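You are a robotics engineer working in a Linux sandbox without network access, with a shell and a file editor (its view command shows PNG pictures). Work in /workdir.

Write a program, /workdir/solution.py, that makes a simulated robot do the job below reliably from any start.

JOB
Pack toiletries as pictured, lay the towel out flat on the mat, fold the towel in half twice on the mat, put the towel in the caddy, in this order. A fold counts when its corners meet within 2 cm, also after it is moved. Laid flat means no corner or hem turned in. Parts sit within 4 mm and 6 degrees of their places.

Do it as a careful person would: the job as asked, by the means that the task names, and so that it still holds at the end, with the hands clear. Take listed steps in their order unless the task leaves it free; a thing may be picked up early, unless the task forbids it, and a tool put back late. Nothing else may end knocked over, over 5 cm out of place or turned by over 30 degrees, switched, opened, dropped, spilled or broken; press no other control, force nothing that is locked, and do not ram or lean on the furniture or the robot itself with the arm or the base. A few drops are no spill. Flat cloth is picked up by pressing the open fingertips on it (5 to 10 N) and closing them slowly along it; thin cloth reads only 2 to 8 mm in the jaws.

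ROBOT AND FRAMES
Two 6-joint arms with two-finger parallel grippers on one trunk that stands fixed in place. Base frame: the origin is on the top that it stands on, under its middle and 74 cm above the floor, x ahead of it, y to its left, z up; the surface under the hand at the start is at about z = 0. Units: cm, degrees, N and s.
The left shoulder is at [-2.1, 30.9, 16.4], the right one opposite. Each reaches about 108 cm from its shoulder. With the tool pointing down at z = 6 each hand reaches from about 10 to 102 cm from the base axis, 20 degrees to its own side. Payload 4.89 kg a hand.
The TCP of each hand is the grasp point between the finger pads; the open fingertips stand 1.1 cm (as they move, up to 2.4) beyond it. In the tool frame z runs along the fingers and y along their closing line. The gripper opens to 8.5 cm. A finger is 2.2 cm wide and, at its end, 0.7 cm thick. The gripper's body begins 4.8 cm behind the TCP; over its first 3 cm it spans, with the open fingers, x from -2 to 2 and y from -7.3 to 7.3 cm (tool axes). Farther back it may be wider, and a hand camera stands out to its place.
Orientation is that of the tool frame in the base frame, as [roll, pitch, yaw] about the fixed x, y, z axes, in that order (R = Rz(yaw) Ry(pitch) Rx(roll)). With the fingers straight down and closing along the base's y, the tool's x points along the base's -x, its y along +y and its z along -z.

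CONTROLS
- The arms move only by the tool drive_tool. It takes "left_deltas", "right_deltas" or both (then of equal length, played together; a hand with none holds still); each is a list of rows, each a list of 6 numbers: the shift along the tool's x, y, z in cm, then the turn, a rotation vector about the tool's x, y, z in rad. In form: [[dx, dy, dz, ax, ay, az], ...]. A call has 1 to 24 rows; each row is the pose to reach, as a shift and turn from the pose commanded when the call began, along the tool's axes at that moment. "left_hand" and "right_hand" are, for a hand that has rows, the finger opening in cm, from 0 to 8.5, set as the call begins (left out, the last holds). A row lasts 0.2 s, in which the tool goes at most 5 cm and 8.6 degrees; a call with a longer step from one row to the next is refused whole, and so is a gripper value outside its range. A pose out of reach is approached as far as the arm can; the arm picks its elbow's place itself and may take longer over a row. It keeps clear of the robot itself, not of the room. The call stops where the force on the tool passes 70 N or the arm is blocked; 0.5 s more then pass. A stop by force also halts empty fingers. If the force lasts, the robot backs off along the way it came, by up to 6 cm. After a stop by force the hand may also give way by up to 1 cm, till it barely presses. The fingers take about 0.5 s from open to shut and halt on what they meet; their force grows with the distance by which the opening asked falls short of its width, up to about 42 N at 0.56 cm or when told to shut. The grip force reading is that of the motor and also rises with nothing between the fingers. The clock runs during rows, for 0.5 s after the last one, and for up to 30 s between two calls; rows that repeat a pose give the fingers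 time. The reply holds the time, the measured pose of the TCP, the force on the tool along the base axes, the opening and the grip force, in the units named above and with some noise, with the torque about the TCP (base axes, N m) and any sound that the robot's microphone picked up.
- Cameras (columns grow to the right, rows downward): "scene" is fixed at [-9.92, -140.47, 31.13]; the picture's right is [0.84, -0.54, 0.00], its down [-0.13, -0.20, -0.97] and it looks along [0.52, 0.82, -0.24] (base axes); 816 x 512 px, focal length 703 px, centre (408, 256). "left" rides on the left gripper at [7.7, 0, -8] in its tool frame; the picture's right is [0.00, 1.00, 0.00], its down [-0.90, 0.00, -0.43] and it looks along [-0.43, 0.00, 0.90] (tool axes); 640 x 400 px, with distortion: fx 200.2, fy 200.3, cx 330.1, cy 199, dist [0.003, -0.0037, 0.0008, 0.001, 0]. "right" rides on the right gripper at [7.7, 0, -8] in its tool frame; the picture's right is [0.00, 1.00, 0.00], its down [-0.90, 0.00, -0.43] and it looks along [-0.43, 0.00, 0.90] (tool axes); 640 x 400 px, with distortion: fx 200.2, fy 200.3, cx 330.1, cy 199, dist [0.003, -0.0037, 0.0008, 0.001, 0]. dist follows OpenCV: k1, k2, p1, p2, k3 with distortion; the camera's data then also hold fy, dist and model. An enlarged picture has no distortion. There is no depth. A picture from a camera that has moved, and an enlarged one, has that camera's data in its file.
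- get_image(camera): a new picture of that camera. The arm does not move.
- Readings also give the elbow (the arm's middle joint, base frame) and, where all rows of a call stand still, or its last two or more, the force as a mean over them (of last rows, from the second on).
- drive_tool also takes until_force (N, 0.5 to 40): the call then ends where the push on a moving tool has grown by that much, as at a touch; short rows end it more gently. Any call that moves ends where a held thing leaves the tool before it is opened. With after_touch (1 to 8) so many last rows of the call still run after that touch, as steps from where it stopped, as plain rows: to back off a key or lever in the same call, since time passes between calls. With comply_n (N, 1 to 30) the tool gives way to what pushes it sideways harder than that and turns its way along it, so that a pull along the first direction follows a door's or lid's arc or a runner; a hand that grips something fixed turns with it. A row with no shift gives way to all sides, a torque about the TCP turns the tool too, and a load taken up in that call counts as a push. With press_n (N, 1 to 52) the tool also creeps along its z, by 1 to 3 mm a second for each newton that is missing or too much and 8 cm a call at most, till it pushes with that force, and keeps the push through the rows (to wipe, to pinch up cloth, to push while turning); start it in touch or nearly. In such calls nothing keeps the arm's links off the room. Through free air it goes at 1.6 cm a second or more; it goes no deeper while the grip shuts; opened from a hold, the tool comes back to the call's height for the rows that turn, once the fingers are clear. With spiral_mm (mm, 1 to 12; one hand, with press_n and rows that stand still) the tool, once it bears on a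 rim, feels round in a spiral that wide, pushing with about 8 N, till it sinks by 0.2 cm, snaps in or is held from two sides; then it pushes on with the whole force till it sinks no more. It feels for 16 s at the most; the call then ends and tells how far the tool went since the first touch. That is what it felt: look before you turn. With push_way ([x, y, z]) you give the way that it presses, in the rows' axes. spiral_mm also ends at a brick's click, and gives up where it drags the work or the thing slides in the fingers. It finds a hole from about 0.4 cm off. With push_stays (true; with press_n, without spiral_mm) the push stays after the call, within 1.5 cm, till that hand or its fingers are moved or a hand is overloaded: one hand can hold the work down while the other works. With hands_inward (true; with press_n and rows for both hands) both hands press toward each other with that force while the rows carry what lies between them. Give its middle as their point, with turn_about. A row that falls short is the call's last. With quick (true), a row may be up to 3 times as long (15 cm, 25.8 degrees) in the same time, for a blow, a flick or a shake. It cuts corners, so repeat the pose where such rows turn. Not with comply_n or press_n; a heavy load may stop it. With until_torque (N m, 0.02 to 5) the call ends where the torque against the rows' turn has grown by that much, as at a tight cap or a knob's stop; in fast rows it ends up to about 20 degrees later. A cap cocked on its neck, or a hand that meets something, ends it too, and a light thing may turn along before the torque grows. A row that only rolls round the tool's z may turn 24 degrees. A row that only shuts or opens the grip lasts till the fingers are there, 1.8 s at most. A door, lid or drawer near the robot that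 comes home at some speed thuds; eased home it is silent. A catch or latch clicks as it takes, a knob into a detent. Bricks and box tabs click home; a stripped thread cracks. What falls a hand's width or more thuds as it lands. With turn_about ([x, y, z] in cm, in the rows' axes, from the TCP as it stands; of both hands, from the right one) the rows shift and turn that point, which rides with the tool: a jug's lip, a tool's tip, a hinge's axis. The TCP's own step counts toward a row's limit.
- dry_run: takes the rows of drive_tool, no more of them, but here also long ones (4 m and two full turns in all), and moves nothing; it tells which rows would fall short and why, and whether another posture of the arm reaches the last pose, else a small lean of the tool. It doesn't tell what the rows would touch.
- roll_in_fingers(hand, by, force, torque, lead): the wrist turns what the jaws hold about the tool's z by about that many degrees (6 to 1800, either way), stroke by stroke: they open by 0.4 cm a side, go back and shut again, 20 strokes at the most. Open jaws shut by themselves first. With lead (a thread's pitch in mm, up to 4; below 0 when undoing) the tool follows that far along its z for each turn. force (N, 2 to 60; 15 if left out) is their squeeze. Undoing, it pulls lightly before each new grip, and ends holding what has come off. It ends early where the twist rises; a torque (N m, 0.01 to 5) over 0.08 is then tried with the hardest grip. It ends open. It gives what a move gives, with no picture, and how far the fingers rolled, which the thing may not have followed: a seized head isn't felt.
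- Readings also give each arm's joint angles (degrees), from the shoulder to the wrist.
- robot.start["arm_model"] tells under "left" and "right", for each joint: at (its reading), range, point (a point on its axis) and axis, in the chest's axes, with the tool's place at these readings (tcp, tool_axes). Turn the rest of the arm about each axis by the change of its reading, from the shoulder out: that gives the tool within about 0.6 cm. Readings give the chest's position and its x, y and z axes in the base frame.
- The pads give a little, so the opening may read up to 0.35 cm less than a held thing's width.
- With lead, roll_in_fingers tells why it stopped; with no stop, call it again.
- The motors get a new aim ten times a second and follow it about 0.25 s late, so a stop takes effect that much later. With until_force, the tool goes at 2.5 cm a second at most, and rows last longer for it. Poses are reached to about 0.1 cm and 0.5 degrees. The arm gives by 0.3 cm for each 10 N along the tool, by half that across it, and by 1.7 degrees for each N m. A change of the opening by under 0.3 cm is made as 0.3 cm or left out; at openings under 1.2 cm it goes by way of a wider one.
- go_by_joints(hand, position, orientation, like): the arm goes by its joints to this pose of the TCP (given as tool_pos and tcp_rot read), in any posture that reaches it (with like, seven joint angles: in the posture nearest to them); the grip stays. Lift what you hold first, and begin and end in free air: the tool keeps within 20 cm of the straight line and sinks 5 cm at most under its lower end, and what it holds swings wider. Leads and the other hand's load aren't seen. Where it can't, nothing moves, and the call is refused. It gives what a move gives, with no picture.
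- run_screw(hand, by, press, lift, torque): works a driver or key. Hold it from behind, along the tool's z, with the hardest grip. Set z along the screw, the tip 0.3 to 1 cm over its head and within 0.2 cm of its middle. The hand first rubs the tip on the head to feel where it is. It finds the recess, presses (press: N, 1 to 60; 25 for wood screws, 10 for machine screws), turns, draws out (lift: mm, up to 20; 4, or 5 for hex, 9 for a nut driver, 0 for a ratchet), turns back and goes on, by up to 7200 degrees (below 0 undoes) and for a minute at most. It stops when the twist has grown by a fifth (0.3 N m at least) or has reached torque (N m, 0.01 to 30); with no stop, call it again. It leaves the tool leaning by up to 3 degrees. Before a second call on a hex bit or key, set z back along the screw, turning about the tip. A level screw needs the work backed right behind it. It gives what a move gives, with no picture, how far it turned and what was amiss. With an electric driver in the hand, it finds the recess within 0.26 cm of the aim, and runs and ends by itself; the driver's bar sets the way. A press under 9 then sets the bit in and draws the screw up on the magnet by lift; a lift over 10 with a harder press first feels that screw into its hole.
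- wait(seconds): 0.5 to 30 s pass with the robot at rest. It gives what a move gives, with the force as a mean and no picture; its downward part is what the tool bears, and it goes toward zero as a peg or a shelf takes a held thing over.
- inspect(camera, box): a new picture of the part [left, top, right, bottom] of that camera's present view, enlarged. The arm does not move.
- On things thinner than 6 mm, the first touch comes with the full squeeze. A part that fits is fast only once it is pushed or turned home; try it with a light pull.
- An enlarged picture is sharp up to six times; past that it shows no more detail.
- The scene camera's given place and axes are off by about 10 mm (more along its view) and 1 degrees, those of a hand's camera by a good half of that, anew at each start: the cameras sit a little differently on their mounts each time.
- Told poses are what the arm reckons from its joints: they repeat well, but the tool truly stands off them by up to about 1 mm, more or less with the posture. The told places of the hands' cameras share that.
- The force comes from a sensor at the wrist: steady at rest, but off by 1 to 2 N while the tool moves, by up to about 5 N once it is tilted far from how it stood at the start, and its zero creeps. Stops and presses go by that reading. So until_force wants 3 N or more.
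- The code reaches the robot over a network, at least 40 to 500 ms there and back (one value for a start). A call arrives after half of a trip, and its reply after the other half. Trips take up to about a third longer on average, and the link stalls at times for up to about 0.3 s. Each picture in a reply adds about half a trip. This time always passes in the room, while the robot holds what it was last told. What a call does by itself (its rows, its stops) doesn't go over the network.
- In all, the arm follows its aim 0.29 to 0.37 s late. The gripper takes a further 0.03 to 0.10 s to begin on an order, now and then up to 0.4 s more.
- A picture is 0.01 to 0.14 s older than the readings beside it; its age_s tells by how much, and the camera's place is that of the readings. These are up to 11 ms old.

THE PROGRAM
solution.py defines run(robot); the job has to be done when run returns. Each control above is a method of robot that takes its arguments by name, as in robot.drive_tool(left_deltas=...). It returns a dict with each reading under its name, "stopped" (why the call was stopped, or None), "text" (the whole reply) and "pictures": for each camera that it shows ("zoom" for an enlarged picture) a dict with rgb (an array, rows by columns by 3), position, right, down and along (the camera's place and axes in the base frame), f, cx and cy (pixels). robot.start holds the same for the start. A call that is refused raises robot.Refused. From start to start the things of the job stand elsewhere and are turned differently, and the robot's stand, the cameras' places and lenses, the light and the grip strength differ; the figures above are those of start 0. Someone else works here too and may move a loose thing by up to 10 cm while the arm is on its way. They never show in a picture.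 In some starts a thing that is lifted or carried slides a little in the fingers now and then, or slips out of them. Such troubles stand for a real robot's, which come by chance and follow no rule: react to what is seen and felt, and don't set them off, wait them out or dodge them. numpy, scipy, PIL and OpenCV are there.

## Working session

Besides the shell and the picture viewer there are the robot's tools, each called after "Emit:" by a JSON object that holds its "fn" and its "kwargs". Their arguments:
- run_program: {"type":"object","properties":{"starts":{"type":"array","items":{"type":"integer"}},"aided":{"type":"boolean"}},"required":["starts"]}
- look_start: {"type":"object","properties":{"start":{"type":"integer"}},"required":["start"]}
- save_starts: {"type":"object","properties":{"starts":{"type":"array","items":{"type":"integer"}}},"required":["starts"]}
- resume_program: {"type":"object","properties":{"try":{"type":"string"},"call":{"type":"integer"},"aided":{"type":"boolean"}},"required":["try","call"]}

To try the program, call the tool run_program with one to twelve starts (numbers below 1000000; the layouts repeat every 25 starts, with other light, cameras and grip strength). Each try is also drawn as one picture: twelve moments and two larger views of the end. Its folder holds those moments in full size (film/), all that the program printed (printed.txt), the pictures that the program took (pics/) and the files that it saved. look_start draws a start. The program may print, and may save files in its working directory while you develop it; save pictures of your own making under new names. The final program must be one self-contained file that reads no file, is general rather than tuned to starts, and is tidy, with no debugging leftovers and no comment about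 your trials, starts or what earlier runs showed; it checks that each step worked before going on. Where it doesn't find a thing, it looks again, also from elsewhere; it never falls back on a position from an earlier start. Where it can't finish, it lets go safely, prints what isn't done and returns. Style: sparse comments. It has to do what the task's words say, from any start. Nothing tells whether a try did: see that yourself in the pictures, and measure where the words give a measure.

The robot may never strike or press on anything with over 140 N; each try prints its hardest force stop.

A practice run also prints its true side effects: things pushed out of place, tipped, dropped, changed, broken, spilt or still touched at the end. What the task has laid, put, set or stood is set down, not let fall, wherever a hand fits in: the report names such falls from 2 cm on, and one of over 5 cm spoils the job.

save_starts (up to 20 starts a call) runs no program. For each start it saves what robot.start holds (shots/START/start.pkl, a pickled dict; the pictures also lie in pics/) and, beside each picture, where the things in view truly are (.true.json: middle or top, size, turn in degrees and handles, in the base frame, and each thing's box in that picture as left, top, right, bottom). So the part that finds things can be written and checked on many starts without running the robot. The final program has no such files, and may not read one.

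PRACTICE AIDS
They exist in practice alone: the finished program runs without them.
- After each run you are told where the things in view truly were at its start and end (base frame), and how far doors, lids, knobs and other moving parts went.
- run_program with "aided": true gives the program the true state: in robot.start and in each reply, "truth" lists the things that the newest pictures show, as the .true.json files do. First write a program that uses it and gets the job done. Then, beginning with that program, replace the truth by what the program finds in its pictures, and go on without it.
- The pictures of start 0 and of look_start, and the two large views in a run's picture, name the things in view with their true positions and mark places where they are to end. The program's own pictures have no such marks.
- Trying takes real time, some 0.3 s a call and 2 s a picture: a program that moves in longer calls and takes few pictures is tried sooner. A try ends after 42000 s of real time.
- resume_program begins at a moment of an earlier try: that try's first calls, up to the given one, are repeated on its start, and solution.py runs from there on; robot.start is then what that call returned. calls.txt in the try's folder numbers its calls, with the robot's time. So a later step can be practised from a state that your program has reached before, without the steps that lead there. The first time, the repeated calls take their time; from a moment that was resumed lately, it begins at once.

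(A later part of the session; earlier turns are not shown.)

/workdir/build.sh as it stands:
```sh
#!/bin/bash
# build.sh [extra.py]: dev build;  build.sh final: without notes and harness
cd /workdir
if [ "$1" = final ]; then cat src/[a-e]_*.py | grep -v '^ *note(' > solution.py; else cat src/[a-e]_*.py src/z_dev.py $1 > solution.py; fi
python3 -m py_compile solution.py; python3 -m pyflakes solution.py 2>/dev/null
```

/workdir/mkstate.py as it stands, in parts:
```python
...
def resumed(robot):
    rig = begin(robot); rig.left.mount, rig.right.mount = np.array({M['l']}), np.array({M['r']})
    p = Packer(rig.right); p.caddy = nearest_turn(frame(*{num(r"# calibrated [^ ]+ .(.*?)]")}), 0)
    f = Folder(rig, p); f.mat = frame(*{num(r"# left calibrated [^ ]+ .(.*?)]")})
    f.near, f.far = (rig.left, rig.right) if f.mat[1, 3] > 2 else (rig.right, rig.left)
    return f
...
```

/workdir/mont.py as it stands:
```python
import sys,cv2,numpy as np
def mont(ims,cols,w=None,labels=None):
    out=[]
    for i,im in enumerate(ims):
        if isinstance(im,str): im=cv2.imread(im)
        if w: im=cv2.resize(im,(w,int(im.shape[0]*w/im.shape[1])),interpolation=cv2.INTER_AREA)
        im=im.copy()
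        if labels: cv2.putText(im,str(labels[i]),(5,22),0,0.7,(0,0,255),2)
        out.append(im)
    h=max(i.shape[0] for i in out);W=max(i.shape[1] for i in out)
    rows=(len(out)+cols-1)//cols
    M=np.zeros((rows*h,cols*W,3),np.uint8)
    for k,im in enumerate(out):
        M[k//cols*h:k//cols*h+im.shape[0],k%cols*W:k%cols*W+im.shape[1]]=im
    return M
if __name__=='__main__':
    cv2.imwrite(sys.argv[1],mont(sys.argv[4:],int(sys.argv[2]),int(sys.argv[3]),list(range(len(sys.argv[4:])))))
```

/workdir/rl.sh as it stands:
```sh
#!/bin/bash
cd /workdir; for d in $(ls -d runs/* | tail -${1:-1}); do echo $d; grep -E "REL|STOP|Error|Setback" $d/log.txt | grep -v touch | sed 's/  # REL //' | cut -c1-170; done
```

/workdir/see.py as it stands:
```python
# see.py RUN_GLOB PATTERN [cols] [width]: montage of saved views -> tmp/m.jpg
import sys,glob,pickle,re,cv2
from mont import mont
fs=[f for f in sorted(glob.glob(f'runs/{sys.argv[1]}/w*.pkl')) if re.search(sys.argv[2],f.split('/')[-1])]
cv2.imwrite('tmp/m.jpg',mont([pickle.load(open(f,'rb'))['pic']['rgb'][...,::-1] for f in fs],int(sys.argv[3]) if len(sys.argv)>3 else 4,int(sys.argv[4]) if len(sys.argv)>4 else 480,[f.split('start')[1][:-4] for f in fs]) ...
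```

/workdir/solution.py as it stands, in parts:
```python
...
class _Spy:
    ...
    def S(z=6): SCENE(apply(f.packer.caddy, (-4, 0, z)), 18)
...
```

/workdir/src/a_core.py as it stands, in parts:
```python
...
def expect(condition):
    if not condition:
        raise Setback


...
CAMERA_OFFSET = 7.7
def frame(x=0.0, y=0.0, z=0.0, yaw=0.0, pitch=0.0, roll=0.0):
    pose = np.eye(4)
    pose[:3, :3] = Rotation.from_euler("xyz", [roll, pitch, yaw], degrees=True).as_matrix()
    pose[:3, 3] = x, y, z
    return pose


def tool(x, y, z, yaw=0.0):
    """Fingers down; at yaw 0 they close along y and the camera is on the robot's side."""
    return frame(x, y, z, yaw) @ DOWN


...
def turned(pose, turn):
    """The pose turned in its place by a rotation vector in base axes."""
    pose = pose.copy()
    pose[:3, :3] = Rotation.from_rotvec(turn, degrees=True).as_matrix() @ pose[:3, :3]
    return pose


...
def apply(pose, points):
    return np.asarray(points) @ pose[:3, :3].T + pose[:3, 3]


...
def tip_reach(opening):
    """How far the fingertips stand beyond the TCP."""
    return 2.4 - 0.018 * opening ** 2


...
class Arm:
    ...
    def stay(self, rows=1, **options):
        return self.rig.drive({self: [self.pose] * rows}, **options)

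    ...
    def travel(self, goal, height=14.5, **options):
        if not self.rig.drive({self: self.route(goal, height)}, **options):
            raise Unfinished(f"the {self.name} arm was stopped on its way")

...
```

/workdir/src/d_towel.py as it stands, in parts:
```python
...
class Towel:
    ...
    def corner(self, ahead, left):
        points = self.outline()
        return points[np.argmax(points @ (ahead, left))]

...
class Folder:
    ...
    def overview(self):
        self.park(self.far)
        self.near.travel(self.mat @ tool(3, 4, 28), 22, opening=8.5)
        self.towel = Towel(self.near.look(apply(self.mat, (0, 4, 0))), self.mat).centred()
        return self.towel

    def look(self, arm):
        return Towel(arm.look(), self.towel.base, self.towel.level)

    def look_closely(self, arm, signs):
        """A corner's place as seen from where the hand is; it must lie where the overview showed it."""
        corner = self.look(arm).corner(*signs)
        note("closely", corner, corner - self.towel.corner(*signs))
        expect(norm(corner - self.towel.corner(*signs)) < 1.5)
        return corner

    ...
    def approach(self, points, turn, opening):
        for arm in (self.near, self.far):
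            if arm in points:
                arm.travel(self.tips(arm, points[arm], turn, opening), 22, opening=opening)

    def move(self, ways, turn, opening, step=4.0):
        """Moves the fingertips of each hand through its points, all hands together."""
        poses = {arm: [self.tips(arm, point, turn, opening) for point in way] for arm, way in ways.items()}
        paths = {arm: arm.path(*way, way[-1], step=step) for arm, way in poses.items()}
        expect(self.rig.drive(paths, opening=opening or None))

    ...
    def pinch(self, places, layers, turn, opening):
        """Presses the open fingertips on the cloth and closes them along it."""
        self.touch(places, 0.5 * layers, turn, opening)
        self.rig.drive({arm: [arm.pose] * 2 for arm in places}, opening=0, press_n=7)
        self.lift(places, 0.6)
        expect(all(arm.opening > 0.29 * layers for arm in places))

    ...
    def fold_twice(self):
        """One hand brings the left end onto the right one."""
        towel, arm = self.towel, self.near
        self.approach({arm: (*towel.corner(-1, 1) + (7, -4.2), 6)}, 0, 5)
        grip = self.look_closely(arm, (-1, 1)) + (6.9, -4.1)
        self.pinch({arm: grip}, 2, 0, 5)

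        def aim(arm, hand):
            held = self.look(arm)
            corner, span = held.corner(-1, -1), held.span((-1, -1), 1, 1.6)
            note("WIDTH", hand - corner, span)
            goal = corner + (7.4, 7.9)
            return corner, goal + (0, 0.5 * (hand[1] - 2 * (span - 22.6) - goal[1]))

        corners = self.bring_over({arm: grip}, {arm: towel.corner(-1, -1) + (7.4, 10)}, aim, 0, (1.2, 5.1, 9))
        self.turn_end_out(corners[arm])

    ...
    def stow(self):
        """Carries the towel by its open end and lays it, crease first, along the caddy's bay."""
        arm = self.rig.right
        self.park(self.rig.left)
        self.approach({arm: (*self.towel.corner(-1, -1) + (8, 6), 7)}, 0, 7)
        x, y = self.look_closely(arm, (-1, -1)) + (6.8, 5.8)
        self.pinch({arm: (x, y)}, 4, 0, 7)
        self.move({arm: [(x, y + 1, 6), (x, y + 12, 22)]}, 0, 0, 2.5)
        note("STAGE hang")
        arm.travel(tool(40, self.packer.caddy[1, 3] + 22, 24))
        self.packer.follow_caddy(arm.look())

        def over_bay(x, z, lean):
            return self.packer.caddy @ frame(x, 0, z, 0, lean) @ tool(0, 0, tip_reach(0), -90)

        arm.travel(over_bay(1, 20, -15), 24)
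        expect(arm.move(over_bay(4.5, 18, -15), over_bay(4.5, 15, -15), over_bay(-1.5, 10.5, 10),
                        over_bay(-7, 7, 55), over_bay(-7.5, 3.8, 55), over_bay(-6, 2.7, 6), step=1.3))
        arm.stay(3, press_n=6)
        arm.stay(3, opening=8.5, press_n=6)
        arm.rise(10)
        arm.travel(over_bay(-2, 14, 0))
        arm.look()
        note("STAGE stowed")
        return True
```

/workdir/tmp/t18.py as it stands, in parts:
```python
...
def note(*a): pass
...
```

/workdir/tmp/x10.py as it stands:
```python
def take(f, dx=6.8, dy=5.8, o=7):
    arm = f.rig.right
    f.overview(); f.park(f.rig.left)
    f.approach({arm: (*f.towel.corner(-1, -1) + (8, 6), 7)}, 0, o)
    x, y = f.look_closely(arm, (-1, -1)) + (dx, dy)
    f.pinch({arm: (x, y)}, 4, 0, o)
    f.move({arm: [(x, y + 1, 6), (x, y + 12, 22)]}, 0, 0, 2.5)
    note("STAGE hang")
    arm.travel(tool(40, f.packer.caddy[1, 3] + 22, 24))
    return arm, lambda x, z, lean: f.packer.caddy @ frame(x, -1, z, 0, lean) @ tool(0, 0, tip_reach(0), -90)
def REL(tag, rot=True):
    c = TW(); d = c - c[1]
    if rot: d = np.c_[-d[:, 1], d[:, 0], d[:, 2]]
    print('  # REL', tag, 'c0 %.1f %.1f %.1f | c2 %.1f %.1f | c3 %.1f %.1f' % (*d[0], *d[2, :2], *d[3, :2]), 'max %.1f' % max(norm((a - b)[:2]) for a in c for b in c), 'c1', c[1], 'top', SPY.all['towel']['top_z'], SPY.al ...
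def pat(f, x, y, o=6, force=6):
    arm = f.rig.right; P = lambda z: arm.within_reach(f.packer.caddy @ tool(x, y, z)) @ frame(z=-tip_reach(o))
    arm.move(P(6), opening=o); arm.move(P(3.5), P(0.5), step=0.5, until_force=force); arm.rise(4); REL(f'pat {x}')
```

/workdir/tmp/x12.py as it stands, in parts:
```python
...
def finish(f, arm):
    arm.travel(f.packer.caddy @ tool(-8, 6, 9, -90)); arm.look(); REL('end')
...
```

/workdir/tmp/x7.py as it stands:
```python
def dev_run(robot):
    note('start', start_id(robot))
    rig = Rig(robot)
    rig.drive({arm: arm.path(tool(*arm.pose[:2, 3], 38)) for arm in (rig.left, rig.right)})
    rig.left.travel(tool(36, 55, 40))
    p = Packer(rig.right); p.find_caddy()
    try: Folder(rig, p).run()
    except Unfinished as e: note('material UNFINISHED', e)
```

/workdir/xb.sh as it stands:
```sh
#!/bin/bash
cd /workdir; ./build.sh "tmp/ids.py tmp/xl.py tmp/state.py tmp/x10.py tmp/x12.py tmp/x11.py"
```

View /workdir/tmp/m.jpg

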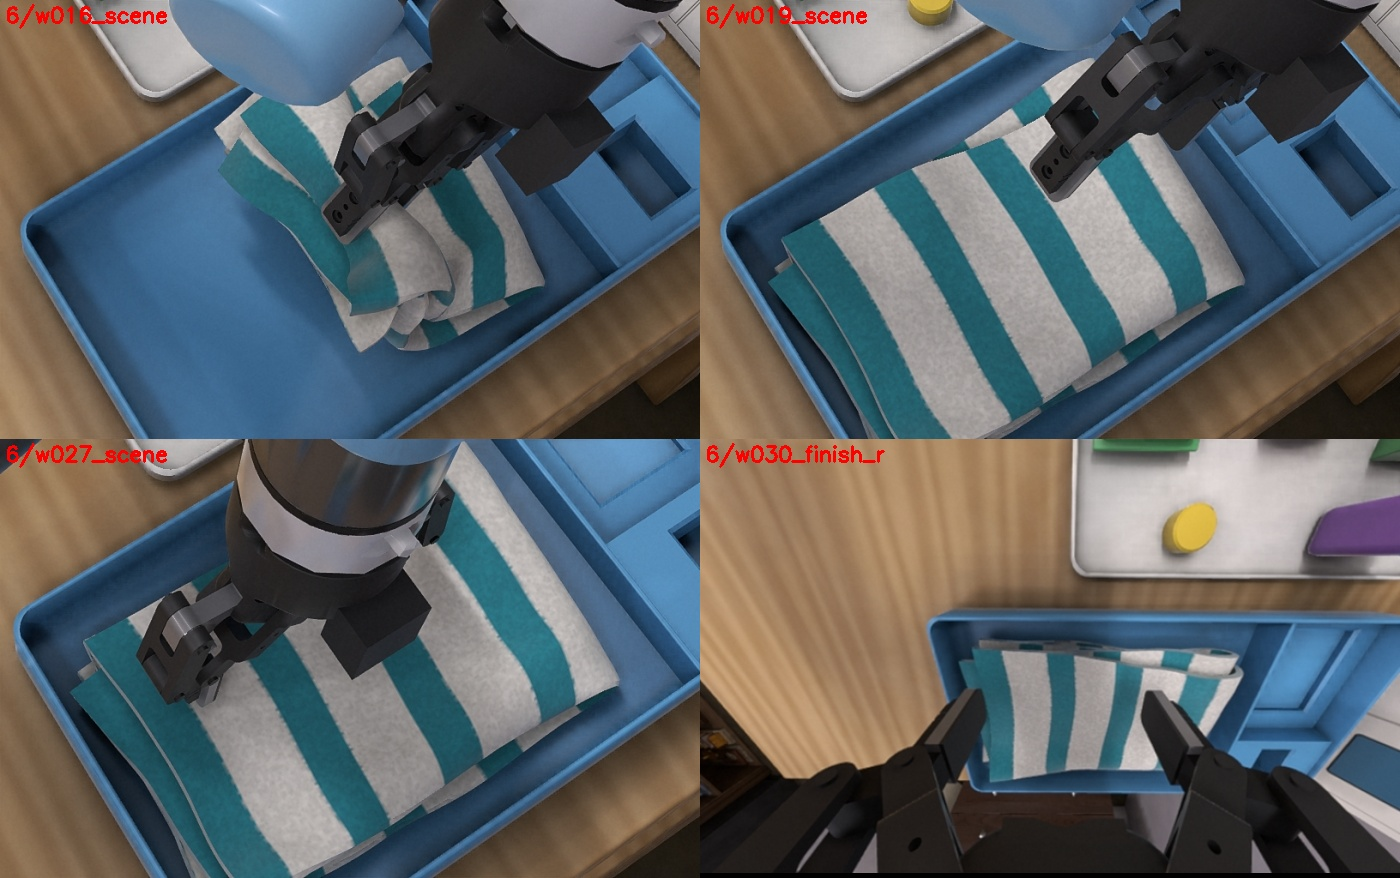

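```bash
cd /workdir && cat >> tmp/x12.py <<'E'
def SIDE(f, at, size=16):
    arm = f.rig.left
    x, y, z = apply(inv(arm.pose @ frame(CAMERA_OFFSET, 0, -8, pitch=-25.6)), at)
    w = size * 200 / z; h = w * 400 / 640
    u, v = np.clip(330 + 200 * y / z, w, 640 - w), np.clip(199 - 200 * x / z, h, 400 - h)
    r = SPY.inspect(camera='left', box=[int(u - w), int(v - h), int(u + w), int(v + h)])
    p = dict(r['pictures']['zoom']); p['rgb'] = p['rgb'][::-1, ::-1].copy()
    pickle.dump(dict(pic=p), open(f'w{SPY.n:03d}_side.pkl', 'wb'))
def take_mat(f, dx=6.8, dy=5.8, o=7, turn=0):
    arm = f.rig.right
    f.overview(); REL('before', False)
    f.approach({arm: (*f.towel.corner(-1, -1) + (8, 6), 7)}, turn, o)
    x, y = f.look_closely(arm, (-1, -1)) + (dx, dy)
    f.pinch({arm: (x, y)}, 4, turn, o); REL(f'pinched {arm.opening}', False)
    f.move({arm: [(x, y + 1, 6), (x, y + 12, 22)]}, turn, 0, 2.5)
    my = f.mat[1, 3]; f.packer.caddy = frame(40, my - 5, -0.2)
    B = lambda x, z, lean: f.packer.caddy @ frame(x, -1, z, 0, lean) @ tool(0, 0, tip_reach(0), turn - 90)
    arm.travel(B(1, 20, 0), 20)
    f.rig.left.travel(turned(tool(33, my + 19, 10, -90), (-45, 0, 0)), 24, opening=8.5)
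    return arm, B, lambda z=5: SIDE(f, apply(f.packer.caddy, (-4, 6, z)), 15)
E
cat > tmp/x11.py <<'E'
def dev_run(robot):
    f = resumed(robot); arm, B, S = take_mat(f)
    arm.move(B(4, 18, 0)); S(9)
    arm.move(B(3, 18, -30)); S(9)
    arm.move(B(3, 15, -30), B(0, 12, -30), step=1.3); S(7)
    arm.move(B(-4, 9, 10), step=1.3); REL('down'); S()
    arm.stay(2, opening=8.5)
    arm.move(arm.pose @ frame(z=-4)); REL('released'); S()
    finish(f, arm)
E
./xb.sh
```

```text
(no output)
```

Emit:
{"fn": "resume_program", "kwargs": {"try": "038_start6", "call": 69, "aided": true}}

```text
start 6: the program ran to its end; ended at 204 s after 25 calls; force stops 0; side effects: none; picture: runs/045_start6/film.png
truly, at the start (base frame, cm): caddy middle [34.5, -92.2, 1.6], turned -89.0 degrees; soap dish middle [30.7, -69.4, 1.3], turned -89.0 degrees; pink soap middle [39.2, -69.3, 1.6], turned -84.0 degrees; travel shampoo middle [45.3, -77.4, 5.1], turned 1.0 degrees; soap dish lid middle [47.5, -69.3, 1.5], turned -89.0 degrees; shampoo cap middle [34.3, -77.5, 1.3], turned 91.0 degrees; towel middle [34.6, -21.3, 0.4], its own corners [[21.6, 2.2, 1.0], [19.6, -41.8, 0.4], [47.1, -44.2, 0.4], [49.1, -0.2, 0.3]], 100% lying open; mat top [38.5, -33.0, 0.2], turned -90.0 degrees; caddy top [29.8, -92.3, 0.4], turned -89.0 degrees; mosquito trap middle [47.0, 4.5, 6.8], turned -90.0 degrees; emergency lantern middle [47.3, 16.4, 7.5], turned -90.0 degrees; green lead middle [32.0, 13.8, 0.2]; yellow lead middle [22.5, 10.3, 0.2]; wifi router middle [48.1, 27.8, 7.3], turned -90.0 degrees; white toiletry tray middle [39.2, -71.8, 0.6], turned -89.0 degrees; green small plug middle [34.2, 28.5, 0.5], turned 0.0 degrees
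truly, at the end (base frame, cm): caddy middle [34.5, -92.2, 1.6], turned -89.0 degrees; soap dish middle [30.7, -69.4, 1.3], turned -89.0 degrees; pink soap middle [39.2, -69.3, 1.6], turned -84.0 degrees; travel shampoo middle [45.3, -77.4, 5.1], turned 1.0 degrees; soap dish lid middle [47.5, -69.3, 1.5], turned -89.0 degrees; shampoo cap middle [34.3, -77.5, 1.3], turned 91.0 degrees; towel middle [35.5, -38.4, 1.7], its own corners [[25.6, -31.8, 2.0], [25.9, -32.2, 0.4], [26.4, -31.1, 1.1], [24.5, -33.2, 1.2]], 26% lying open; mat top [38.5, -33.0, 0.2], turned -90.0 degrees; caddy top [29.8, -92.3, 0.4], turned -89.0 degrees; mosquito trap middle [47.0, 4.5, 6.8], turned -90.0 degrees; yellow lead middle [22.5, 10.3, 0.2]; green lead middle [32.0, 13.8, 0.2]; emergency lantern middle [47.3, 16.4, 7.5], turned -90.0 degrees; yellow small plug middle [24.7, 24.2, 0.6], turned 0.0 degrees; white toiletry tray middle [39.2, -71.8, 0.6], turned -89.0 degrees; yellow wide plug middle [20.3, 24.2, 0.5], turned 0.0 degrees
```

```bash
cd /workdir && ./rl.sh && python3 see.py '045*' 'side|finish' 2 700
```

```text
runs/045_start6
before c0 0.5 0.0 1.8 | c2 -0.5 -0.5 | c3 1.4 -2.1 max 2.5 c1 [ 28.9 -51.    0.4] top 3.7 0.28
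pinched 1.87 c0 0.4 0.1 1.9 | c2 -0.3 -0.4 | c3 2.1 -1.1 max 2.5 c1 [ 30.2 -50.8   0.4] top 5.2 0.2
down c0 0.3 -0.3 3.7 | c2 -0.8 -0.4 | c3 1.2 -1.3 max 2.2 c1 [ 34.3 -31.8   4.7] top 11.9 0.16
released c0 -0.4 -0.3 1.6 | c2 -1.1 0.5 | c3 1.0 -1.4 max 2.8 c1 [ 25.9 -32.2   0.4] top 3.8 0.26
end c0 -0.4 -0.3 1.6 | c2 -1.1 0.5 | c3 1.0 -1.4 max 2.8 c1 [ 25.9 -32.2   0.4] top 3.8 0.26
6
```

View /workdir/tmp/m.jpg

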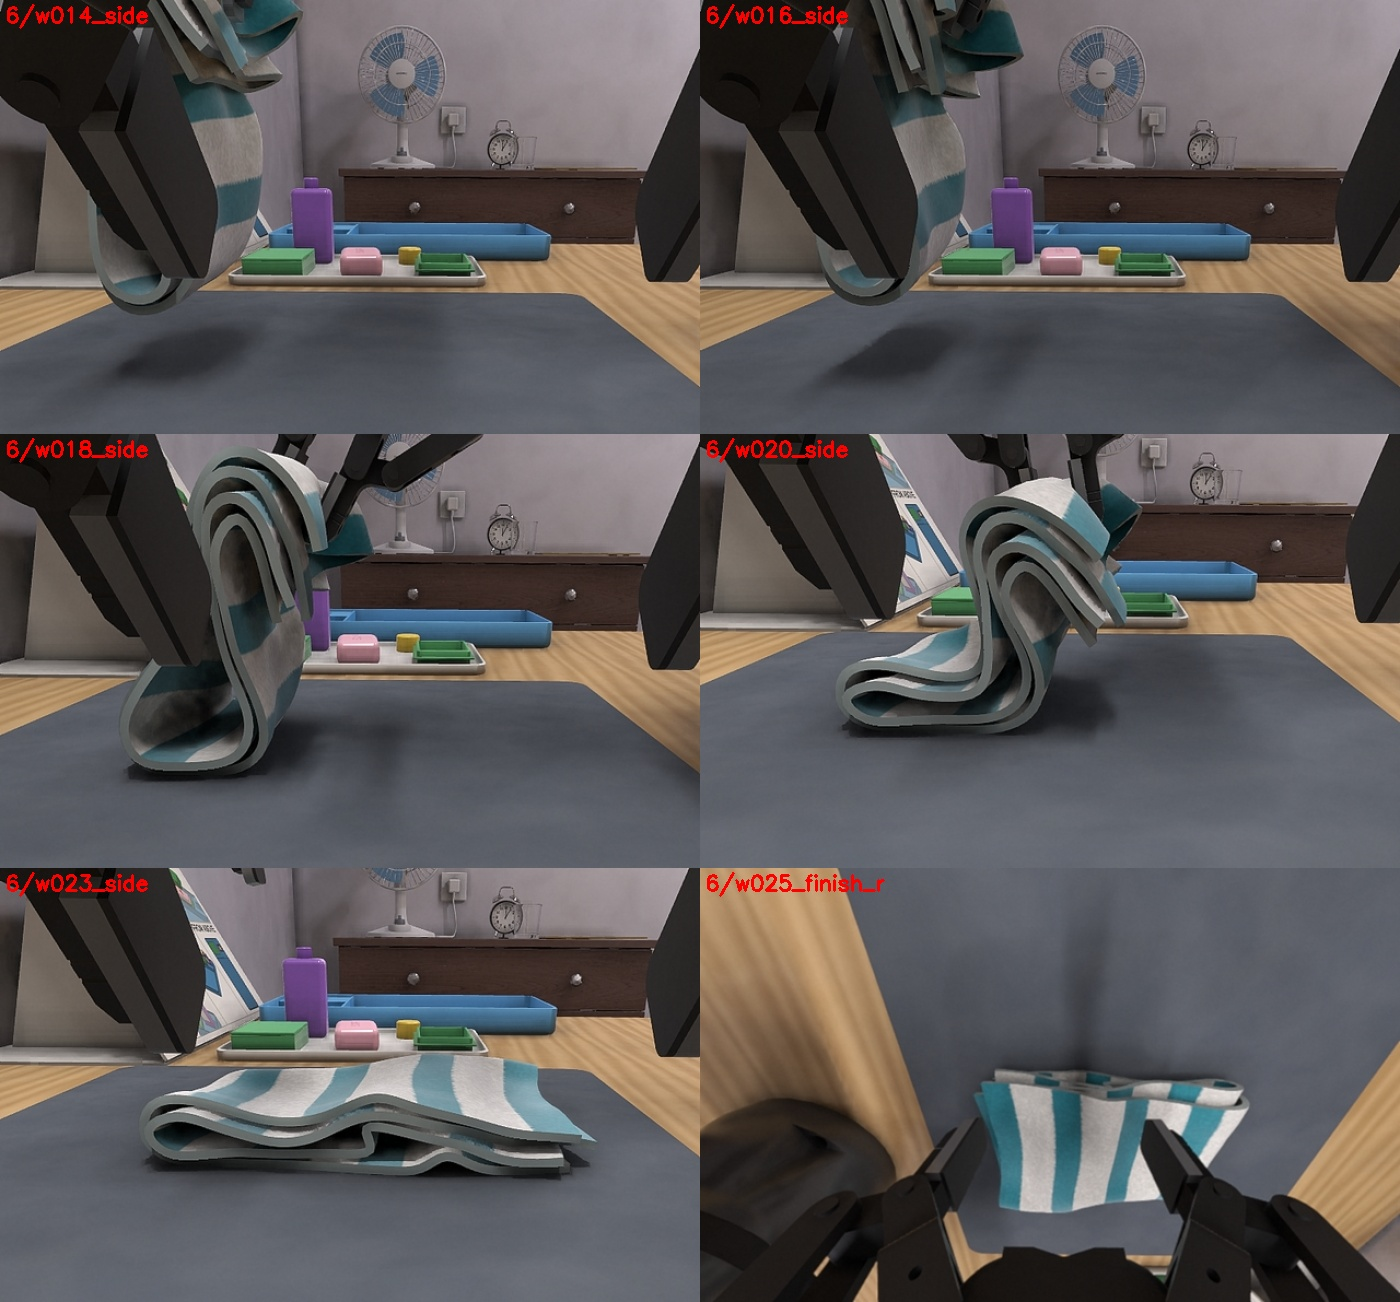

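```bash
cd /workdir
python3 - <<'E'
p='src/d_towel.py'; s=open(p).read()
s=s.replace("goal = corner + (7.4, 7.9)","goal = corner + (6.6, 9.1)").replace("span - 22.6","span - 23.2").replace("+ (7.4, 10)}","+ (6.6, 11)}")
a=s.index("        def over_bay"); b=s.index('        note("STAGE stowed")')
s=s[:a]+'''        def over_bay(x, z, lean):
            return self.packer.caddy @ frame(x, -1, z, 0, lean) @ tool(0, 0, tip_reach(0), -90)

        arm.travel(over_bay(1, 20, -20), 24)
        expect(arm.move(over_bay(2.5, 18, -25), over_bay(2.5, 15, -25), over_bay(-0.5, 12, -25),
                        over_bay(-4.7, 9, 10), step=1.3))
        arm.stay(2, opening=8.5)
        arm.travel(over_bay(-4, 14, 0))
        arm.look()
'''+s[b:]
open(p,'w').write(s)
E
./build.sh "tmp/ids.py tmp/x7.py"
```

```text
(no output)
```

Emit:
{"fn": "run_program", "kwargs": {"starts": [0,2,3,4,5,7,9,10,11,13], "aided": true}}

```text
start 0: the program ran to its end; ended at 268 s after 100 calls; force stops 0; side effects: none; picture: runs/046_start0/film.png
truly, at the start (base frame, cm): caddy middle [29.3, -91.4, 1.6], turned -90.0 degrees; soap dish middle [29.2, -68.5, 1.3], turned -92.0 degrees; pink soap middle [37.7, -68.8, 1.6], turned -87.0 degrees; travel shampoo middle [43.5, -77.0, 5.1], turned -2.0 degrees; soap dish lid middle [46.0, -69.0, 1.5], turned -92.0 degrees; shampoo cap middle [32.5, -76.7, 1.3], turned 88.0 degrees; towel middle [33.1, -20.4, 0.4], its own corners [[21.3, 3.8, 0.3], [17.3, -40.1, 0.5], [44.6, -43.6, 0.4], [48.3, -0.3, 0.3]], 100% lying open; mat top [38.5, -33.0, 0.2], turned -90.0 degrees; caddy top [24.6, -91.4, 0.4], turned -90.0 degrees; mosquito trap middle [47.0, 4.5, 6.8], turned -90.0 degrees; emergency lantern middle [47.3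, 16.4, 7.5], turned -90.0 degrees; white toiletry tray middle [37.6, -71.3, 0.6], turned -92.0 degrees; green lead middle [32.0, 13.8, 0.2]; wifi router middle [48.1, 27.8, 7.3], turned -90.0 degrees; yellow lead middle [22.5, 10.3, 0.2]
truly, at the end (base frame, cm): caddy middle [29.3, -91.4, 1.6], turned -90.0 degrees; soap dish middle [29.2, -68.5, 1.3], turned -92.0 degrees; pink soap middle [37.7, -68.8, 1.6], turned -87.0 degrees; travel shampoo middle [43.5, -77.0, 5.1], turned -2.0 degrees; soap dish lid middle [46.0, -69.0, 1.5], turned -92.0 degrees; shampoo cap middle [32.5, -76.7, 1.3], turned 88.0 degrees; towel middle [23.8, -91.4, 2.0], its own corners [[13.1, -85.1, 1.8], [22.6, -87.2, 0.7], [20.7, -86.3, 0.7], [16.7, -86.4, 0.7]], 25% lying open; mat top [38.5, -33.0, 0.2], turned -90.0 degrees; caddy top [24.6, -91.4, 0.4], turned -90.0 degrees; white toiletry tray middle [37.6, -71.3, 0.6], turned -92.0 degrees; charging chart middle [63.9, 39.0, 18.7], turned -90.0 degrees; wifi router middle [48.1, 27.8, 7.3], turned -90.0 degrees; green small plug middle [34.2, 28.5, 0.5], turned 0.0 degrees; green wide plug middle [29.8, 28.6, 0.5], turned 0.0 degrees; yellow small plug middle [24.7, 24.2, 0.6], turned 0.0 degrees; emergency lantern middle [47.3, 16.4, 7.5], turned -90.0 degrees

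start 2: the program ran to its end; ended at 198 s after 86 calls; force stops 0; side effects: none; picture: runs/046_start2/film.png
truly, at the start (base frame, cm): caddy middle [32.4, -62.6, 1.6], turned -88.0 degrees; soap dish middle [29.8, -39.4, 1.3], turned -90.0 degrees; pink soap middle [38.3, -39.4, 1.6], turned -85.0 degrees; travel shampoo middle [44.3, -47.5, 5.1], turned 0.0 degrees; soap dish lid middle [46.6, -39.4, 1.5], turned -90.0 degrees; shampoo cap middle [33.3, -47.5, 1.3], turned 90.0 degrees; towel middle [38.0, 10.5, 0.4], its own corners [[29.3, 35.7, 0.7], [20.0, -7.4, 0.4], [46.8, -14.0, 0.4], [54.9, 29.1, 1.0]], 100% lying open; mat top [38.5, -3.0, 0.2], turned -90.0 degrees; caddy top [27.7, -62.7, 0.4], turned -88.0 degrees
truly, at the end (base frame, cm): caddy middle [32.4, -62.6, 1.6], turned -88.0 degrees; soap dish middle [29.8, -39.4, 1.3], turned -90.0 degrees; pink soap middle [38.3, -39.4, 1.6], turned -85.0 degrees; travel shampoo middle [44.3, -47.5, 5.1], turned 0.0 degrees; soap dish lid middle [46.6, -39.4, 1.5], turned -90.0 degrees; shampoo cap middle [33.3, -47.5, 1.3], turned 90.0 degrees; towel middle [28.2, -63.5, 2.5], its own corners [[18.6, -57.8, 1.4], [25.0, -58.5, 0.8], [23.3, -57.5, 0.7], [18.6, -59.2, 0.7]], 23% lying open; mat top [38.5, -3.0, 0.2], turned -90.0 degrees; caddy top [27.7, -62.7, 0.4], turned -88.0 degrees; emergency lantern middle [47.3, 46.4, 7.5], turned -90.0 degrees; white toiletry tray middle [38.3, -41.9, 0.6], turned -90.0 degrees; mosquito trap middle [46.3, 34.9, 6.8], turned -84.0 degrees; green lead middle [32.0, 43.8, 0.2]; yellow lead middle [22.5, 40.3, 0.2]; caddy leaflet middle [64.6, -52.0, 13.3], turned -90.0 degrees; charging chart middle [63.8, 69.0, 18.7], turned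 -90.0 degrees

start 3: the program ran to its end; ended at 189 s after 87 calls; force stops 0; side effects: none; picture: runs/046_start3/film.png
truly, at the start (base frame, cm): caddy middle [36.1, -41.2, 1.6], turned -90.0 degrees; soap dish middle [32.0, -18.7, 1.3], turned -90.0 degrees; pink soap middle [40.5, -18.7, 1.6], turned -85.0 degrees; travel shampoo middle [46.5, -26.8, 5.1], turned 0.0 degrees; soap dish lid middle [48.8, -18.7, 1.5], turned -90.0 degrees; shampoo cap middle [35.5, -26.8, 1.3], turned 90.0 degrees; towel middle [37.9, 29.8, 0.4], its own corners [[21.7, 51.1, 1.0], [26.3, 7.3, 0.4], [53.8, 9.3, 0.4], [48.1, 50.4, 0.3]], 100% lying open; mat top [38.5, 17.0, 0.2], turned -90.0 degrees; caddy top [31.4, -41.2, 0.4], turned -90.0 degrees; caddy leaflet middle [64.6, -32.0, 13.3], turned -90.0 degrees; white toiletry tray middle [40.5, -21.2, 0.6], turned -90.0 degrees
truly, at the end (base frame, cm): caddy middle [36.1, -41.2, 1.6], turned -90.0 degrees; soap dish middle [32.0, -18.7, 1.3], turned -90.0 degrees; pink soap middle [40.5, -18.7, 1.6], turned -85.0 degrees; travel shampoo middle [46.5, -26.8, 5.1], turned 0.0 degrees; soap dish lid middle [48.8, -18.7, 1.5], turned -90.0 degrees; shampoo cap middle [35.5, -26.8, 1.3], turned 90.0 degrees; towel middle [37.1, -40.7, 3.0], its own corners [[30.8, -33.6, 3.4], [30.5, -37.3, 1.5], [30.6, -35.3, 2.3], [30.3, -35.0, 2.8]], 16% lying open; mat top [38.5, 17.0, 0.2], turned -90.0 degrees; caddy top [31.4, -41.2, 0.4], turned -90.0 degrees; white toiletry tray middle [40.5, -21.2, 0.6], turned -90.0 degrees; emergency lantern middle [47.3, 66.4, 7.5], turned -90.0 degrees; mosquito trap middle [46.6, 55.2, 6.8], turned -94.0 degrees; wifi router middle [48.1, 77.8, 7.3], turned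 -90.0 degrees; green lead middle [32.0, 63.8, 0.2]; green small plug middle [34.2, 78.5, 0.5], turned 0.0 degrees; caddy leaflet middle [64.6, -32.0, 13.3], turned -90.0 degrees

start 4: the program ran to its end; ended at 225 s after 89 calls; force stops 0; side effects: none; picture: runs/046_start4/film.png
truly, at the start (base frame, cm): caddy middle [35.3, -51.2, 1.6], turned -92.0 degrees; soap dish middle [31.5, -28.5, 1.3], turned -90.0 degrees; pink soap middle [40.0, -28.5, 1.6], turned -85.0 degrees; travel shampoo middle [46.0, -36.6, 5.1], turned 0.0 degrees; soap dish lid middle [48.3, -28.5, 1.5], turned -90.0 degrees; shampoo cap middle [35.0, -36.6, 1.3], turned 90.0 degrees; towel middle [33.2, 20.2, 0.4], its own corners [[20.4, 43.8, 0.5], [18.2, -0.3, 0.4], [45.7, -2.5, 0.4], [47.0, 40.6, 0.1]], 100% lying open; mat top [38.5, 7.0, 0.2], turned -90.0 degrees; caddy top [30.6, -51.0, 0.4], turned -92.0 degrees; caddy leaflet middle [64.6, -42.0, 13.3], turned -90.0 degrees; white toiletry tray middle [40.0, -31.0, 0.6], turned -90.0 degrees
truly, at the end (base frame, cm): caddy middle [35.3, -51.2, 1.6], turned -92.0 degrees; soap dish middle [31.5, -28.5, 1.3], turned -90.0 degrees; pink soap middle [40.0, -28.5, 1.6], turned -85.0 degrees; travel shampoo middle [46.0, -36.6, 5.1], turned 0.0 degrees; soap dish lid middle [48.3, -28.5, 1.5], turned -90.0 degrees; shampoo cap middle [35.0, -36.6, 1.3], turned 90.0 degrees; towel middle [31.1, -51.0, 2.3], its own corners [[21.1, -45.2, 0.7], [27.5, -45.6, 0.6], [26.4, -45.0, 0.7], [25.9, -45.6, 0.7]], 24% lying open; mat top [38.5, 7.0, 0.2], turned -90.0 degrees; caddy top [30.6, -51.0, 0.4], turned -92.0 degrees; white toiletry tray middle [40.0, -31.0, 0.6], turned -90.0 degrees; emergency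 lantern middle [47.3, 56.4, 7.5], turned -90.0 degrees; mosquito trap middle [46.8, 44.5, 6.8], turned -91.0 degrees; green lead middle [32.0, 53.8, 0.2]; caddy leaflet middle [64.6, -42.0, 13.3], turned -90.0 degrees; charging chart middle [63.8, 79.0, 18.7], turned -90.0 degrees

start 5: the program ran to its end; ended at 210 s after 84 calls; force stops 0; side effects: none; picture: runs/046_start5/film.png
truly, at the start (base frame, cm): caddy middle [36.5, -41.8, 1.6], turned -90.0 degrees; soap dish middle [31.5, -18.5, 1.3], turned -90.0 degrees; pink soap middle [40.0, -18.5, 1.6], turned -85.0 degrees; travel shampoo middle [46.0, -26.6, 5.1], turned 0.0 degrees; soap dish lid middle [48.3, -18.5, 1.5], turned -90.0 degrees; shampoo cap middle [35.0, -26.6, 1.3], turned 90.0 degrees; towel middle [32.9, 29.8, 0.4], its own corners [[20.5, 53.7, 0.5], [17.4, 9.7, 0.5], [44.8, 6.7, 0.4], [47.3, 49.9, 0.4]], 100% lying open; mat top [38.5, 17.0, 0.2], turned -90.0 degrees; caddy top [31.8, -41.8, 0.4], turned -90.0 degrees; caddy leaflet middle [64.7, -31.9, 13.3], turned -90.0 degrees; white toiletry tray middle [40.0, -21.0, 0.6], turned -90.0 degrees; mosquito trap middle [47.0, 54.5, 6.8], turned -90.0 degrees
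truly, at the end (base frame, cm): caddy middle [36.5, -41.8, 1.6], turned -90.0 degrees; soap dish middle [31.5, -18.5, 1.3], turned -90.0 degrees; pink soap middle [40.0, -18.5, 1.6], turned -85.0 degrees; travel shampoo middle [46.0, -26.6, 5.1], turned 0.0 degrees; soap dish lid middle [48.3, -18.5, 1.5], turned -90.0 degrees; shampoo cap middle [35.0, -26.6, 1.3], turned 90.0 degrees; towel middle [36.2, -42.9, 2.6], its own corners [[29.6, -34.5, 1.3], [31.5, -37.1, 0.7], [30.4, -36.1, 0.7], [28.7, -36.1, 0.7]], 20% lying open; mat top [38.5, 17.0, 0.2], turned -90.0 degrees; caddy top [31.8, -41.8, 0.4], turned -90.0 degrees; white toiletry tray middle [40.0, -21.0, 0.6], turned -90.0 degrees; emergency lantern middle [47.3, 66.4, 7.5], turned -90.0 degrees; mosquito trap middle [47.0, 54.5, 6.8], turned -90.0 degrees; green lead middle [32.0, 63.8, 0.2]; caddy leaflet middle [64.7, -31.9, 13.3], turned -90.0 degrees; charging chart middle [63.8, 89.0, 18.7], turned -90.0 degrees

start 7: the program ran to its end; ended at 204 s after 87 calls; force stops 0; side effects: none; picture: runs/046_start7/film.png
truly, at the start (base frame, cm): caddy middle [36.3, -43.6, 1.6], turned -89.0 degrees; soap dish middle [28.3, -19.3, 1.3], turned -95.0 degrees; pink soap middle [36.8, -20.0, 1.6], turned -90.0 degrees; travel shampoo middle [42.1, -28.5, 5.1], turned -5.0 degrees; soap dish lid middle [45.0, -20.6, 1.5], turned -95.0 degrees; shampoo cap middle [31.1, -27.6, 1.3], turned 85.0 degrees; towel middle [36.8, 28.9, 0.4], its own corners [[23.5, 52.1, 1.0], [22.3, 8.1, 0.4], [49.8, 6.3, 0.4], [50.6, 49.8, 0.5]], 100% lying open; mat top [38.5, 17.0, 0.2], turned -90.0 degrees; caddy top [31.6, -43.6, 0.4], turned -89.0 degrees; caddy leaflet middle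 [64.6, -32.0, 13.3], turned -90.0 degrees; white toiletry tray middle [36.6, -22.5, 0.6], turned -95.0 degrees
truly, at the end (base frame, cm): caddy middle [36.3, -43.6, 1.6], turned -89.0 degrees; soap dish middle [28.3, -19.3, 1.3], turned -95.0 degrees; pink soap middle [36.8, -20.0, 1.6], turned -90.0 degrees; travel shampoo middle [42.1, -28.5, 5.1], turned -5.0 degrees; soap dish lid middle [45.0, -20.6, 1.5], turned -95.0 degrees; shampoo cap middle [31.1, -27.6, 1.3], turned 85.0 degrees; towel middle [36.8, -43.5, 2.8], its own corners [[29.7, -36.6, 1.8], [31.1, -38.7, 0.7], [30.9, -38.0, 1.3], [30.1, -37.9, 1.4]], 18% lying open; mat top [38.5, 17.0, 0.2], turned -90.0 degrees; caddy top [31.6, -43.6, 0.4], turned -89.0 degrees; white toiletry tray middle [36.6, -22.5, 0.6], turned -95.0 degrees; emergency lantern middle [47.3, 66.4, 7.5], turned -90.0 degrees; mosquito trap middle [47.0, 54.5, 6.8], turned -90.0 degrees; green lead middle [32.0, 63.8, 0.2]; caddy leaflet middle [64.6, -32.0, 13.3], turned -90.0 degrees; charging chart middle [63.9, 89.0, 18.7], turned -90.0 degrees

start 9: the program ran to its end; ended at 285 s after 105 calls; force stops 0; side effects: none; picture: runs/046_start9/film.png
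truly, at the start (base frame, cm): caddy middle [33.4, -92.8, 1.6], turned -93.0 degrees; soap dish middle [28.5, -68.5, 1.3], turned -91.0 degrees; pink soap middle [37.0, -68.7, 1.6], turned -86.0 degrees; travel shampoo middle [42.8, -76.9, 5.1], turned -1.0 degrees; soap dish lid middle [45.3, -68.9, 1.5], turned -91.0 degrees; shampoo cap middle [31.8, -76.7, 1.3], turned 89.0 degrees; towel middle [42.1, -21.4, 0.4], its own corners [[27.9, 1.2, 0.3], [28.6, -43.0, 0.4], [56.2, -43.2, 0.4], [54.9, 0.8, 0.8]], 100% lying open; mat top [38.5, -33.0, 0.2], turned -90.0 degrees; caddy top [28.7, -92.5, 0.4], turned -93.0 degrees; mosquito trap middle [46.7, 4.7, 6.8], turned -93.0 degrees; emergency lantern middle [47.3, 16.4, 7.5], turned -90.0 degrees; green lead middle [32.0, 13.8, 0.2]; wifi router middle [48.1, 27.8, 7.3], turned -90.0 degrees; white toiletry tray middle [37.0, -71.2, 0.6], turned -91.0 degrees; green small plug middle [34.2, 28.5, 0.5], turned 0.0 degrees; green wide plug middle [29.8, 28.7, 0.5], turned 0.0 degrees
truly, at the end (base frame, cm): caddy middle [33.4, -92.8, 1.6], turned -93.0 degrees; soap dish middle [28.5, -68.5, 1.3], turned -91.0 degrees; pink soap middle [37.0, -68.7, 1.6], turned -86.0 degrees; travel shampoo middle [42.8, -76.9, 5.1], turned -1.0 degrees; soap dish lid middle [45.3, -68.9, 1.5], turned -91.0 degrees; shampoo cap middle [31.8, -76.7, 1.3], turned 89.0 degrees; towel middle [28.0, -92.8, 1.8], its own corners [[17.9, -85.9, 2.4], [18.1, -87.0, 0.7], [17.2, -87.0, 1.4], [17.9, -86.7, 1.9]], 26% lying open; mat top [38.5, -33.0, 0.2], turned -90.0 degrees; caddy top [28.7, -92.5, 0.4], turned -93.0 degrees; white toiletry tray middle [37.0, -71.2, 0.6], turned -91.0 degrees; charging chart middle [63.9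, 39.0, 18.7], turned -90.0 degrees; battery pack middle [47.1, 61.2, 6.9], turned -90.0 degrees; wifi router middle [48.1, 27.8, 7.3], turned -90.0 degrees; green small plug middle [34.2, 28.5, 0.5], turned 0.0 degrees; green wide plug middle [29.8, 28.7, 0.5], turned 0.0 degrees; caddy leaflet middle [64.3, -81.9, 13.3], turned -90.0 degrees

start 10: the program ran to its end; ended at 445 s after 151 calls; force stops 0; side effects: none; picture: runs/046_start10/film.png
truly, at the start (base frame, cm): caddy middle [33.9, -93.4, 1.6], turned -89.0 degrees; soap dish middle [32.1, -69.2, 1.3], turned -90.0 degrees; pink soap middle [40.6, -69.3, 1.6], turned -85.0 degrees; travel shampoo middle [46.6, -77.4, 5.1], turned 0.0 degrees; soap dish lid middle [48.9, -69.3, 1.5], turned -90.0 degrees; shampoo cap middle [35.6, -77.4, 1.3], turned 90.0 degrees; towel middle [31.8, -20.9, 0.4], its own corners [[19.0, 2.7, 0.6], [16.7, -41.3, 0.4], [44.2, -43.8, 0.4], [46.3, -0.2, 0.3]], 100% lying open; mat top [38.5, -33.0, 0.2], turned -90.0 degrees; caddy top [29.2, -93.5, 0.4], turned -89.0 degrees; mosquito trap middle [47.0, 4.5, 6.8], turned -90.0 degrees; emergency lantern middle [47.3, 16.4, 7.5], turned -90.0 degrees; green lead middle [32.0, 13.8, 0.2]; yellow lead middle [22.5, 10.3, 0.2]; white toiletry tray middle [40.6, -71.8, 0.6], turned -90.0 degrees; wifi router middle [48.1, 27.8, 7.3], turned -90.0 degrees; yellow small plug middle [24.7, 24.2, 0.6], turned 0.0 degrees
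truly, at the end (base frame, cm): caddy middle [33.9, -93.4, 1.6], turned -89.0 degrees; soap dish middle [32.1, -69.2, 1.3], turned -90.0 degrees; pink soap middle [40.6, -69.3, 1.6], turned -85.0 degrees; travel shampoo middle [46.6, -77.4, 5.1], turned 0.0 degrees; soap dish lid middle [48.9, -69.3, 1.5], turned -90.0 degrees; shampoo cap middle [35.6, -77.4, 1.3], turned 90.0 degrees; towel middle [35.2, -41.6, 1.3], its own corners [[27.7, -51.1, 2.2], [29.8, -52.1, 0.4], [29.3, -52.6, 0.9], [28.4, -52.3, 1.6]], 30% lying open; mat top [38.5, -33.0, 0.2], turned -90.0 degrees; caddy top [29.2, -93.5, 0.4], turned -89.0 degrees; white toiletry tray middle [40.6, -71.8, 0.6], turned -90.0 degrees; charging chart middle [63.9, 39.0, 18.7], turned -90.0 degrees; battery pack middle [47.1, 61.2, 6.9], turned -90.0 degrees; wifi router middle [48.1, 27.8, 7.3], turned -90.0 degrees; green small plug middle [34.2, 28.5, 0.5], turned 0.0 degrees; green wide plug middle [29.8, 28.7, 0.5], turned 0.0 degrees; yellow small plug middle [24.7, 24.2, 0.6], turned 0.0 degrees

start 11: the program ran to its end; ended at 200 s after 89 calls; force stops 0; side effects: none; picture: runs/046_start11/film.png
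truly, at the start (base frame, cm): caddy middle [36.2, -41.9, 1.6], turned -91.0 degrees; soap dish middle [31.5, -18.5, 1.3], turned -90.0 degrees; pink soap middle [40.0, -18.5, 1.6], turned -85.0 degrees; travel shampoo middle [46.0, -26.6, 5.1], turned 0.0 degrees; soap dish lid middle [48.3, -18.5, 1.5], turned -90.0 degrees; shampoo cap middle [35.0, -26.6, 1.3], turned 90.0 degrees; towel middle [39.2, 30.2, 0.4], its own corners [[28.7, 53.8, 0.6], [22.9, 10.6, 0.4], [50.3, 7.0, 0.4], [54.8, 50.3, 0.9]], 100% lying open; mat top [38.5, 17.0, 0.2], turned -90.0 degrees; caddy top [31.5, -41.9, 0.4], turned -91.0 degrees; caddy leaflet middle [64.6, -32.0, 13.3], turned -90.0 degrees; white toiletry tray middle [40.0, -21.0, 0.6], turned -90.0 degrees
truly, at the end (base frame, cm): caddy middle [36.2, -41.9, 1.6], turned -91.0 degrees; soap dish middle [31.5, -18.5, 1.3], turned -90.0 degrees; pink soap middle [40.0, -18.5, 1.6], turned -85.0 degrees; travel shampoo middle [46.0, -26.6, 5.1], turned 0.0 degrees; soap dish lid middle [48.3, -18.5, 1.5], turned -90.0 degrees; shampoo cap middle [35.0, -26.6, 1.3], turned 90.0 degrees; towel middle [35.7, -42.2, 2.4], its own corners [[27.7, -33.0, 1.1], [39.7, -50.9, 0.7], [33.1, -40.2, 0.7], [26.9, -34.2, 0.8]], 23% lying open; mat top [38.5, 17.0, 0.2], turned -90.0 degrees; caddy top [31.5, -41.9, 0.4], turned -91.0 degrees; emergency lantern middle [47.3, 66.4, 7.5], turned -90.0 degrees; white toiletry tray middle [40.0, -21.0, 0.6], turned -90.0 degrees; mosquito trap middle [47.0, 54.8, 6.8], turned -90.0 degrees; green lead middle [32.0, 63.8, 0.2]; green small plug middle [34.2, 78.5, 0.5], turned 0.0 degrees; caddy leaflet middle [64.6, -32.0, 13.3], turned -90.0 degrees; yellow lead middle [22.5, 60.3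, 0.2]

start 13: the program ran to its end; ended at 265 s after 99 calls; force stops 0; side effects: none; picture: runs/046_start13/film.png
truly, at the start (base frame, cm): caddy middle [34.4, -92.1, 1.6], turned -85.0 degrees; soap dish middle [31.5, -68.5, 1.3], turned -90.0 degrees; pink soap middle [40.0, -68.5, 1.6], turned -85.0 degrees; travel shampoo middle [46.0, -76.6, 5.1], turned 0.0 degrees; soap dish lid middle [48.3, -68.5, 1.5], turned -90.0 degrees; shampoo cap middle [35.0, -76.6, 1.3], turned 90.0 degrees; towel middle [31.7, -20.2, 0.4], its own corners [[19.1, 2.9, 0.6], [17.1, -41.0, 0.4], [44.6, -42.6, 0.4], [45.1, 0.7, 0.1]], 100% lying open; mat top [38.5, -33.0, 0.2], turned -90.0 degrees; caddy top [29.7, -92.5, 0.4], turned -85.0 degrees; mosquito trap middle [47.0, 4.6, 6.9], turned -89.0 degrees; emergency lantern middle [47.3, 16.4, 7.5], turned -90.0 degrees; green lead middle [32.0, 13.8, 0.2]; wifi router middle [48.1, 27.8, 7.3], turned -90.0 degrees; white toiletry tray middle [40.0, -71.0, 0.6], turned -90.0 degrees; green small plug middle [34.2, 28.5, 0.5], turned 0.0 degrees; yellow small plug middle [24.7, 24.2, 0.6], turned 0.0 degrees
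truly, at the end (base frame, cm): caddy middle [34.4, -92.1, 1.6], turned -85.0 degrees; soap dish middle [31.5, -68.5, 1.3], turned -90.0 degrees; pink soap middle [40.0, -68.5, 1.6], turned -85.0 degrees; travel shampoo middle [46.0, -76.6, 5.1], turned 0.0 degrees; soap dish lid middle [48.3, -68.5, 1.5], turned -90.0 degrees; shampoo cap middle [35.0, -76.6, 1.3], turned 90.0 degrees; towel middle [29.9, -93.2, 2.1], its own corners [[19.5, -87.4, 1.6], [28.3, -89.8, 0.6], [19.3, -89.5, 0.7], [19.3, -89.0, 1.1]], 25% lying open; mat top [38.5, -33.0, 0.2], turned -90.0 degrees; caddy top [29.7, -92.5, 0.4], turned -85.0 degrees; white toiletry tray middle [40.0, -71.0, 0.6], turned -90.0 degrees; charging chart middle [63.9, 39.0, 18.7], turned -90.0 degrees; wifi router middle [48.1, 27.8, 7.3], turned -90.0 degrees; green small plug middle [34.2, 28.5, 0.5], turned 0.0 degrees; green wide plug middle [29.8, 28.7, 0.5], turned 0.0 degrees; caddy leaflet middle [64.6, -82.0, 13.3], turned -90.0 degrees; yellow small plug middle [24.7, 24.2, 0.6], turned 0.0 degrees
```

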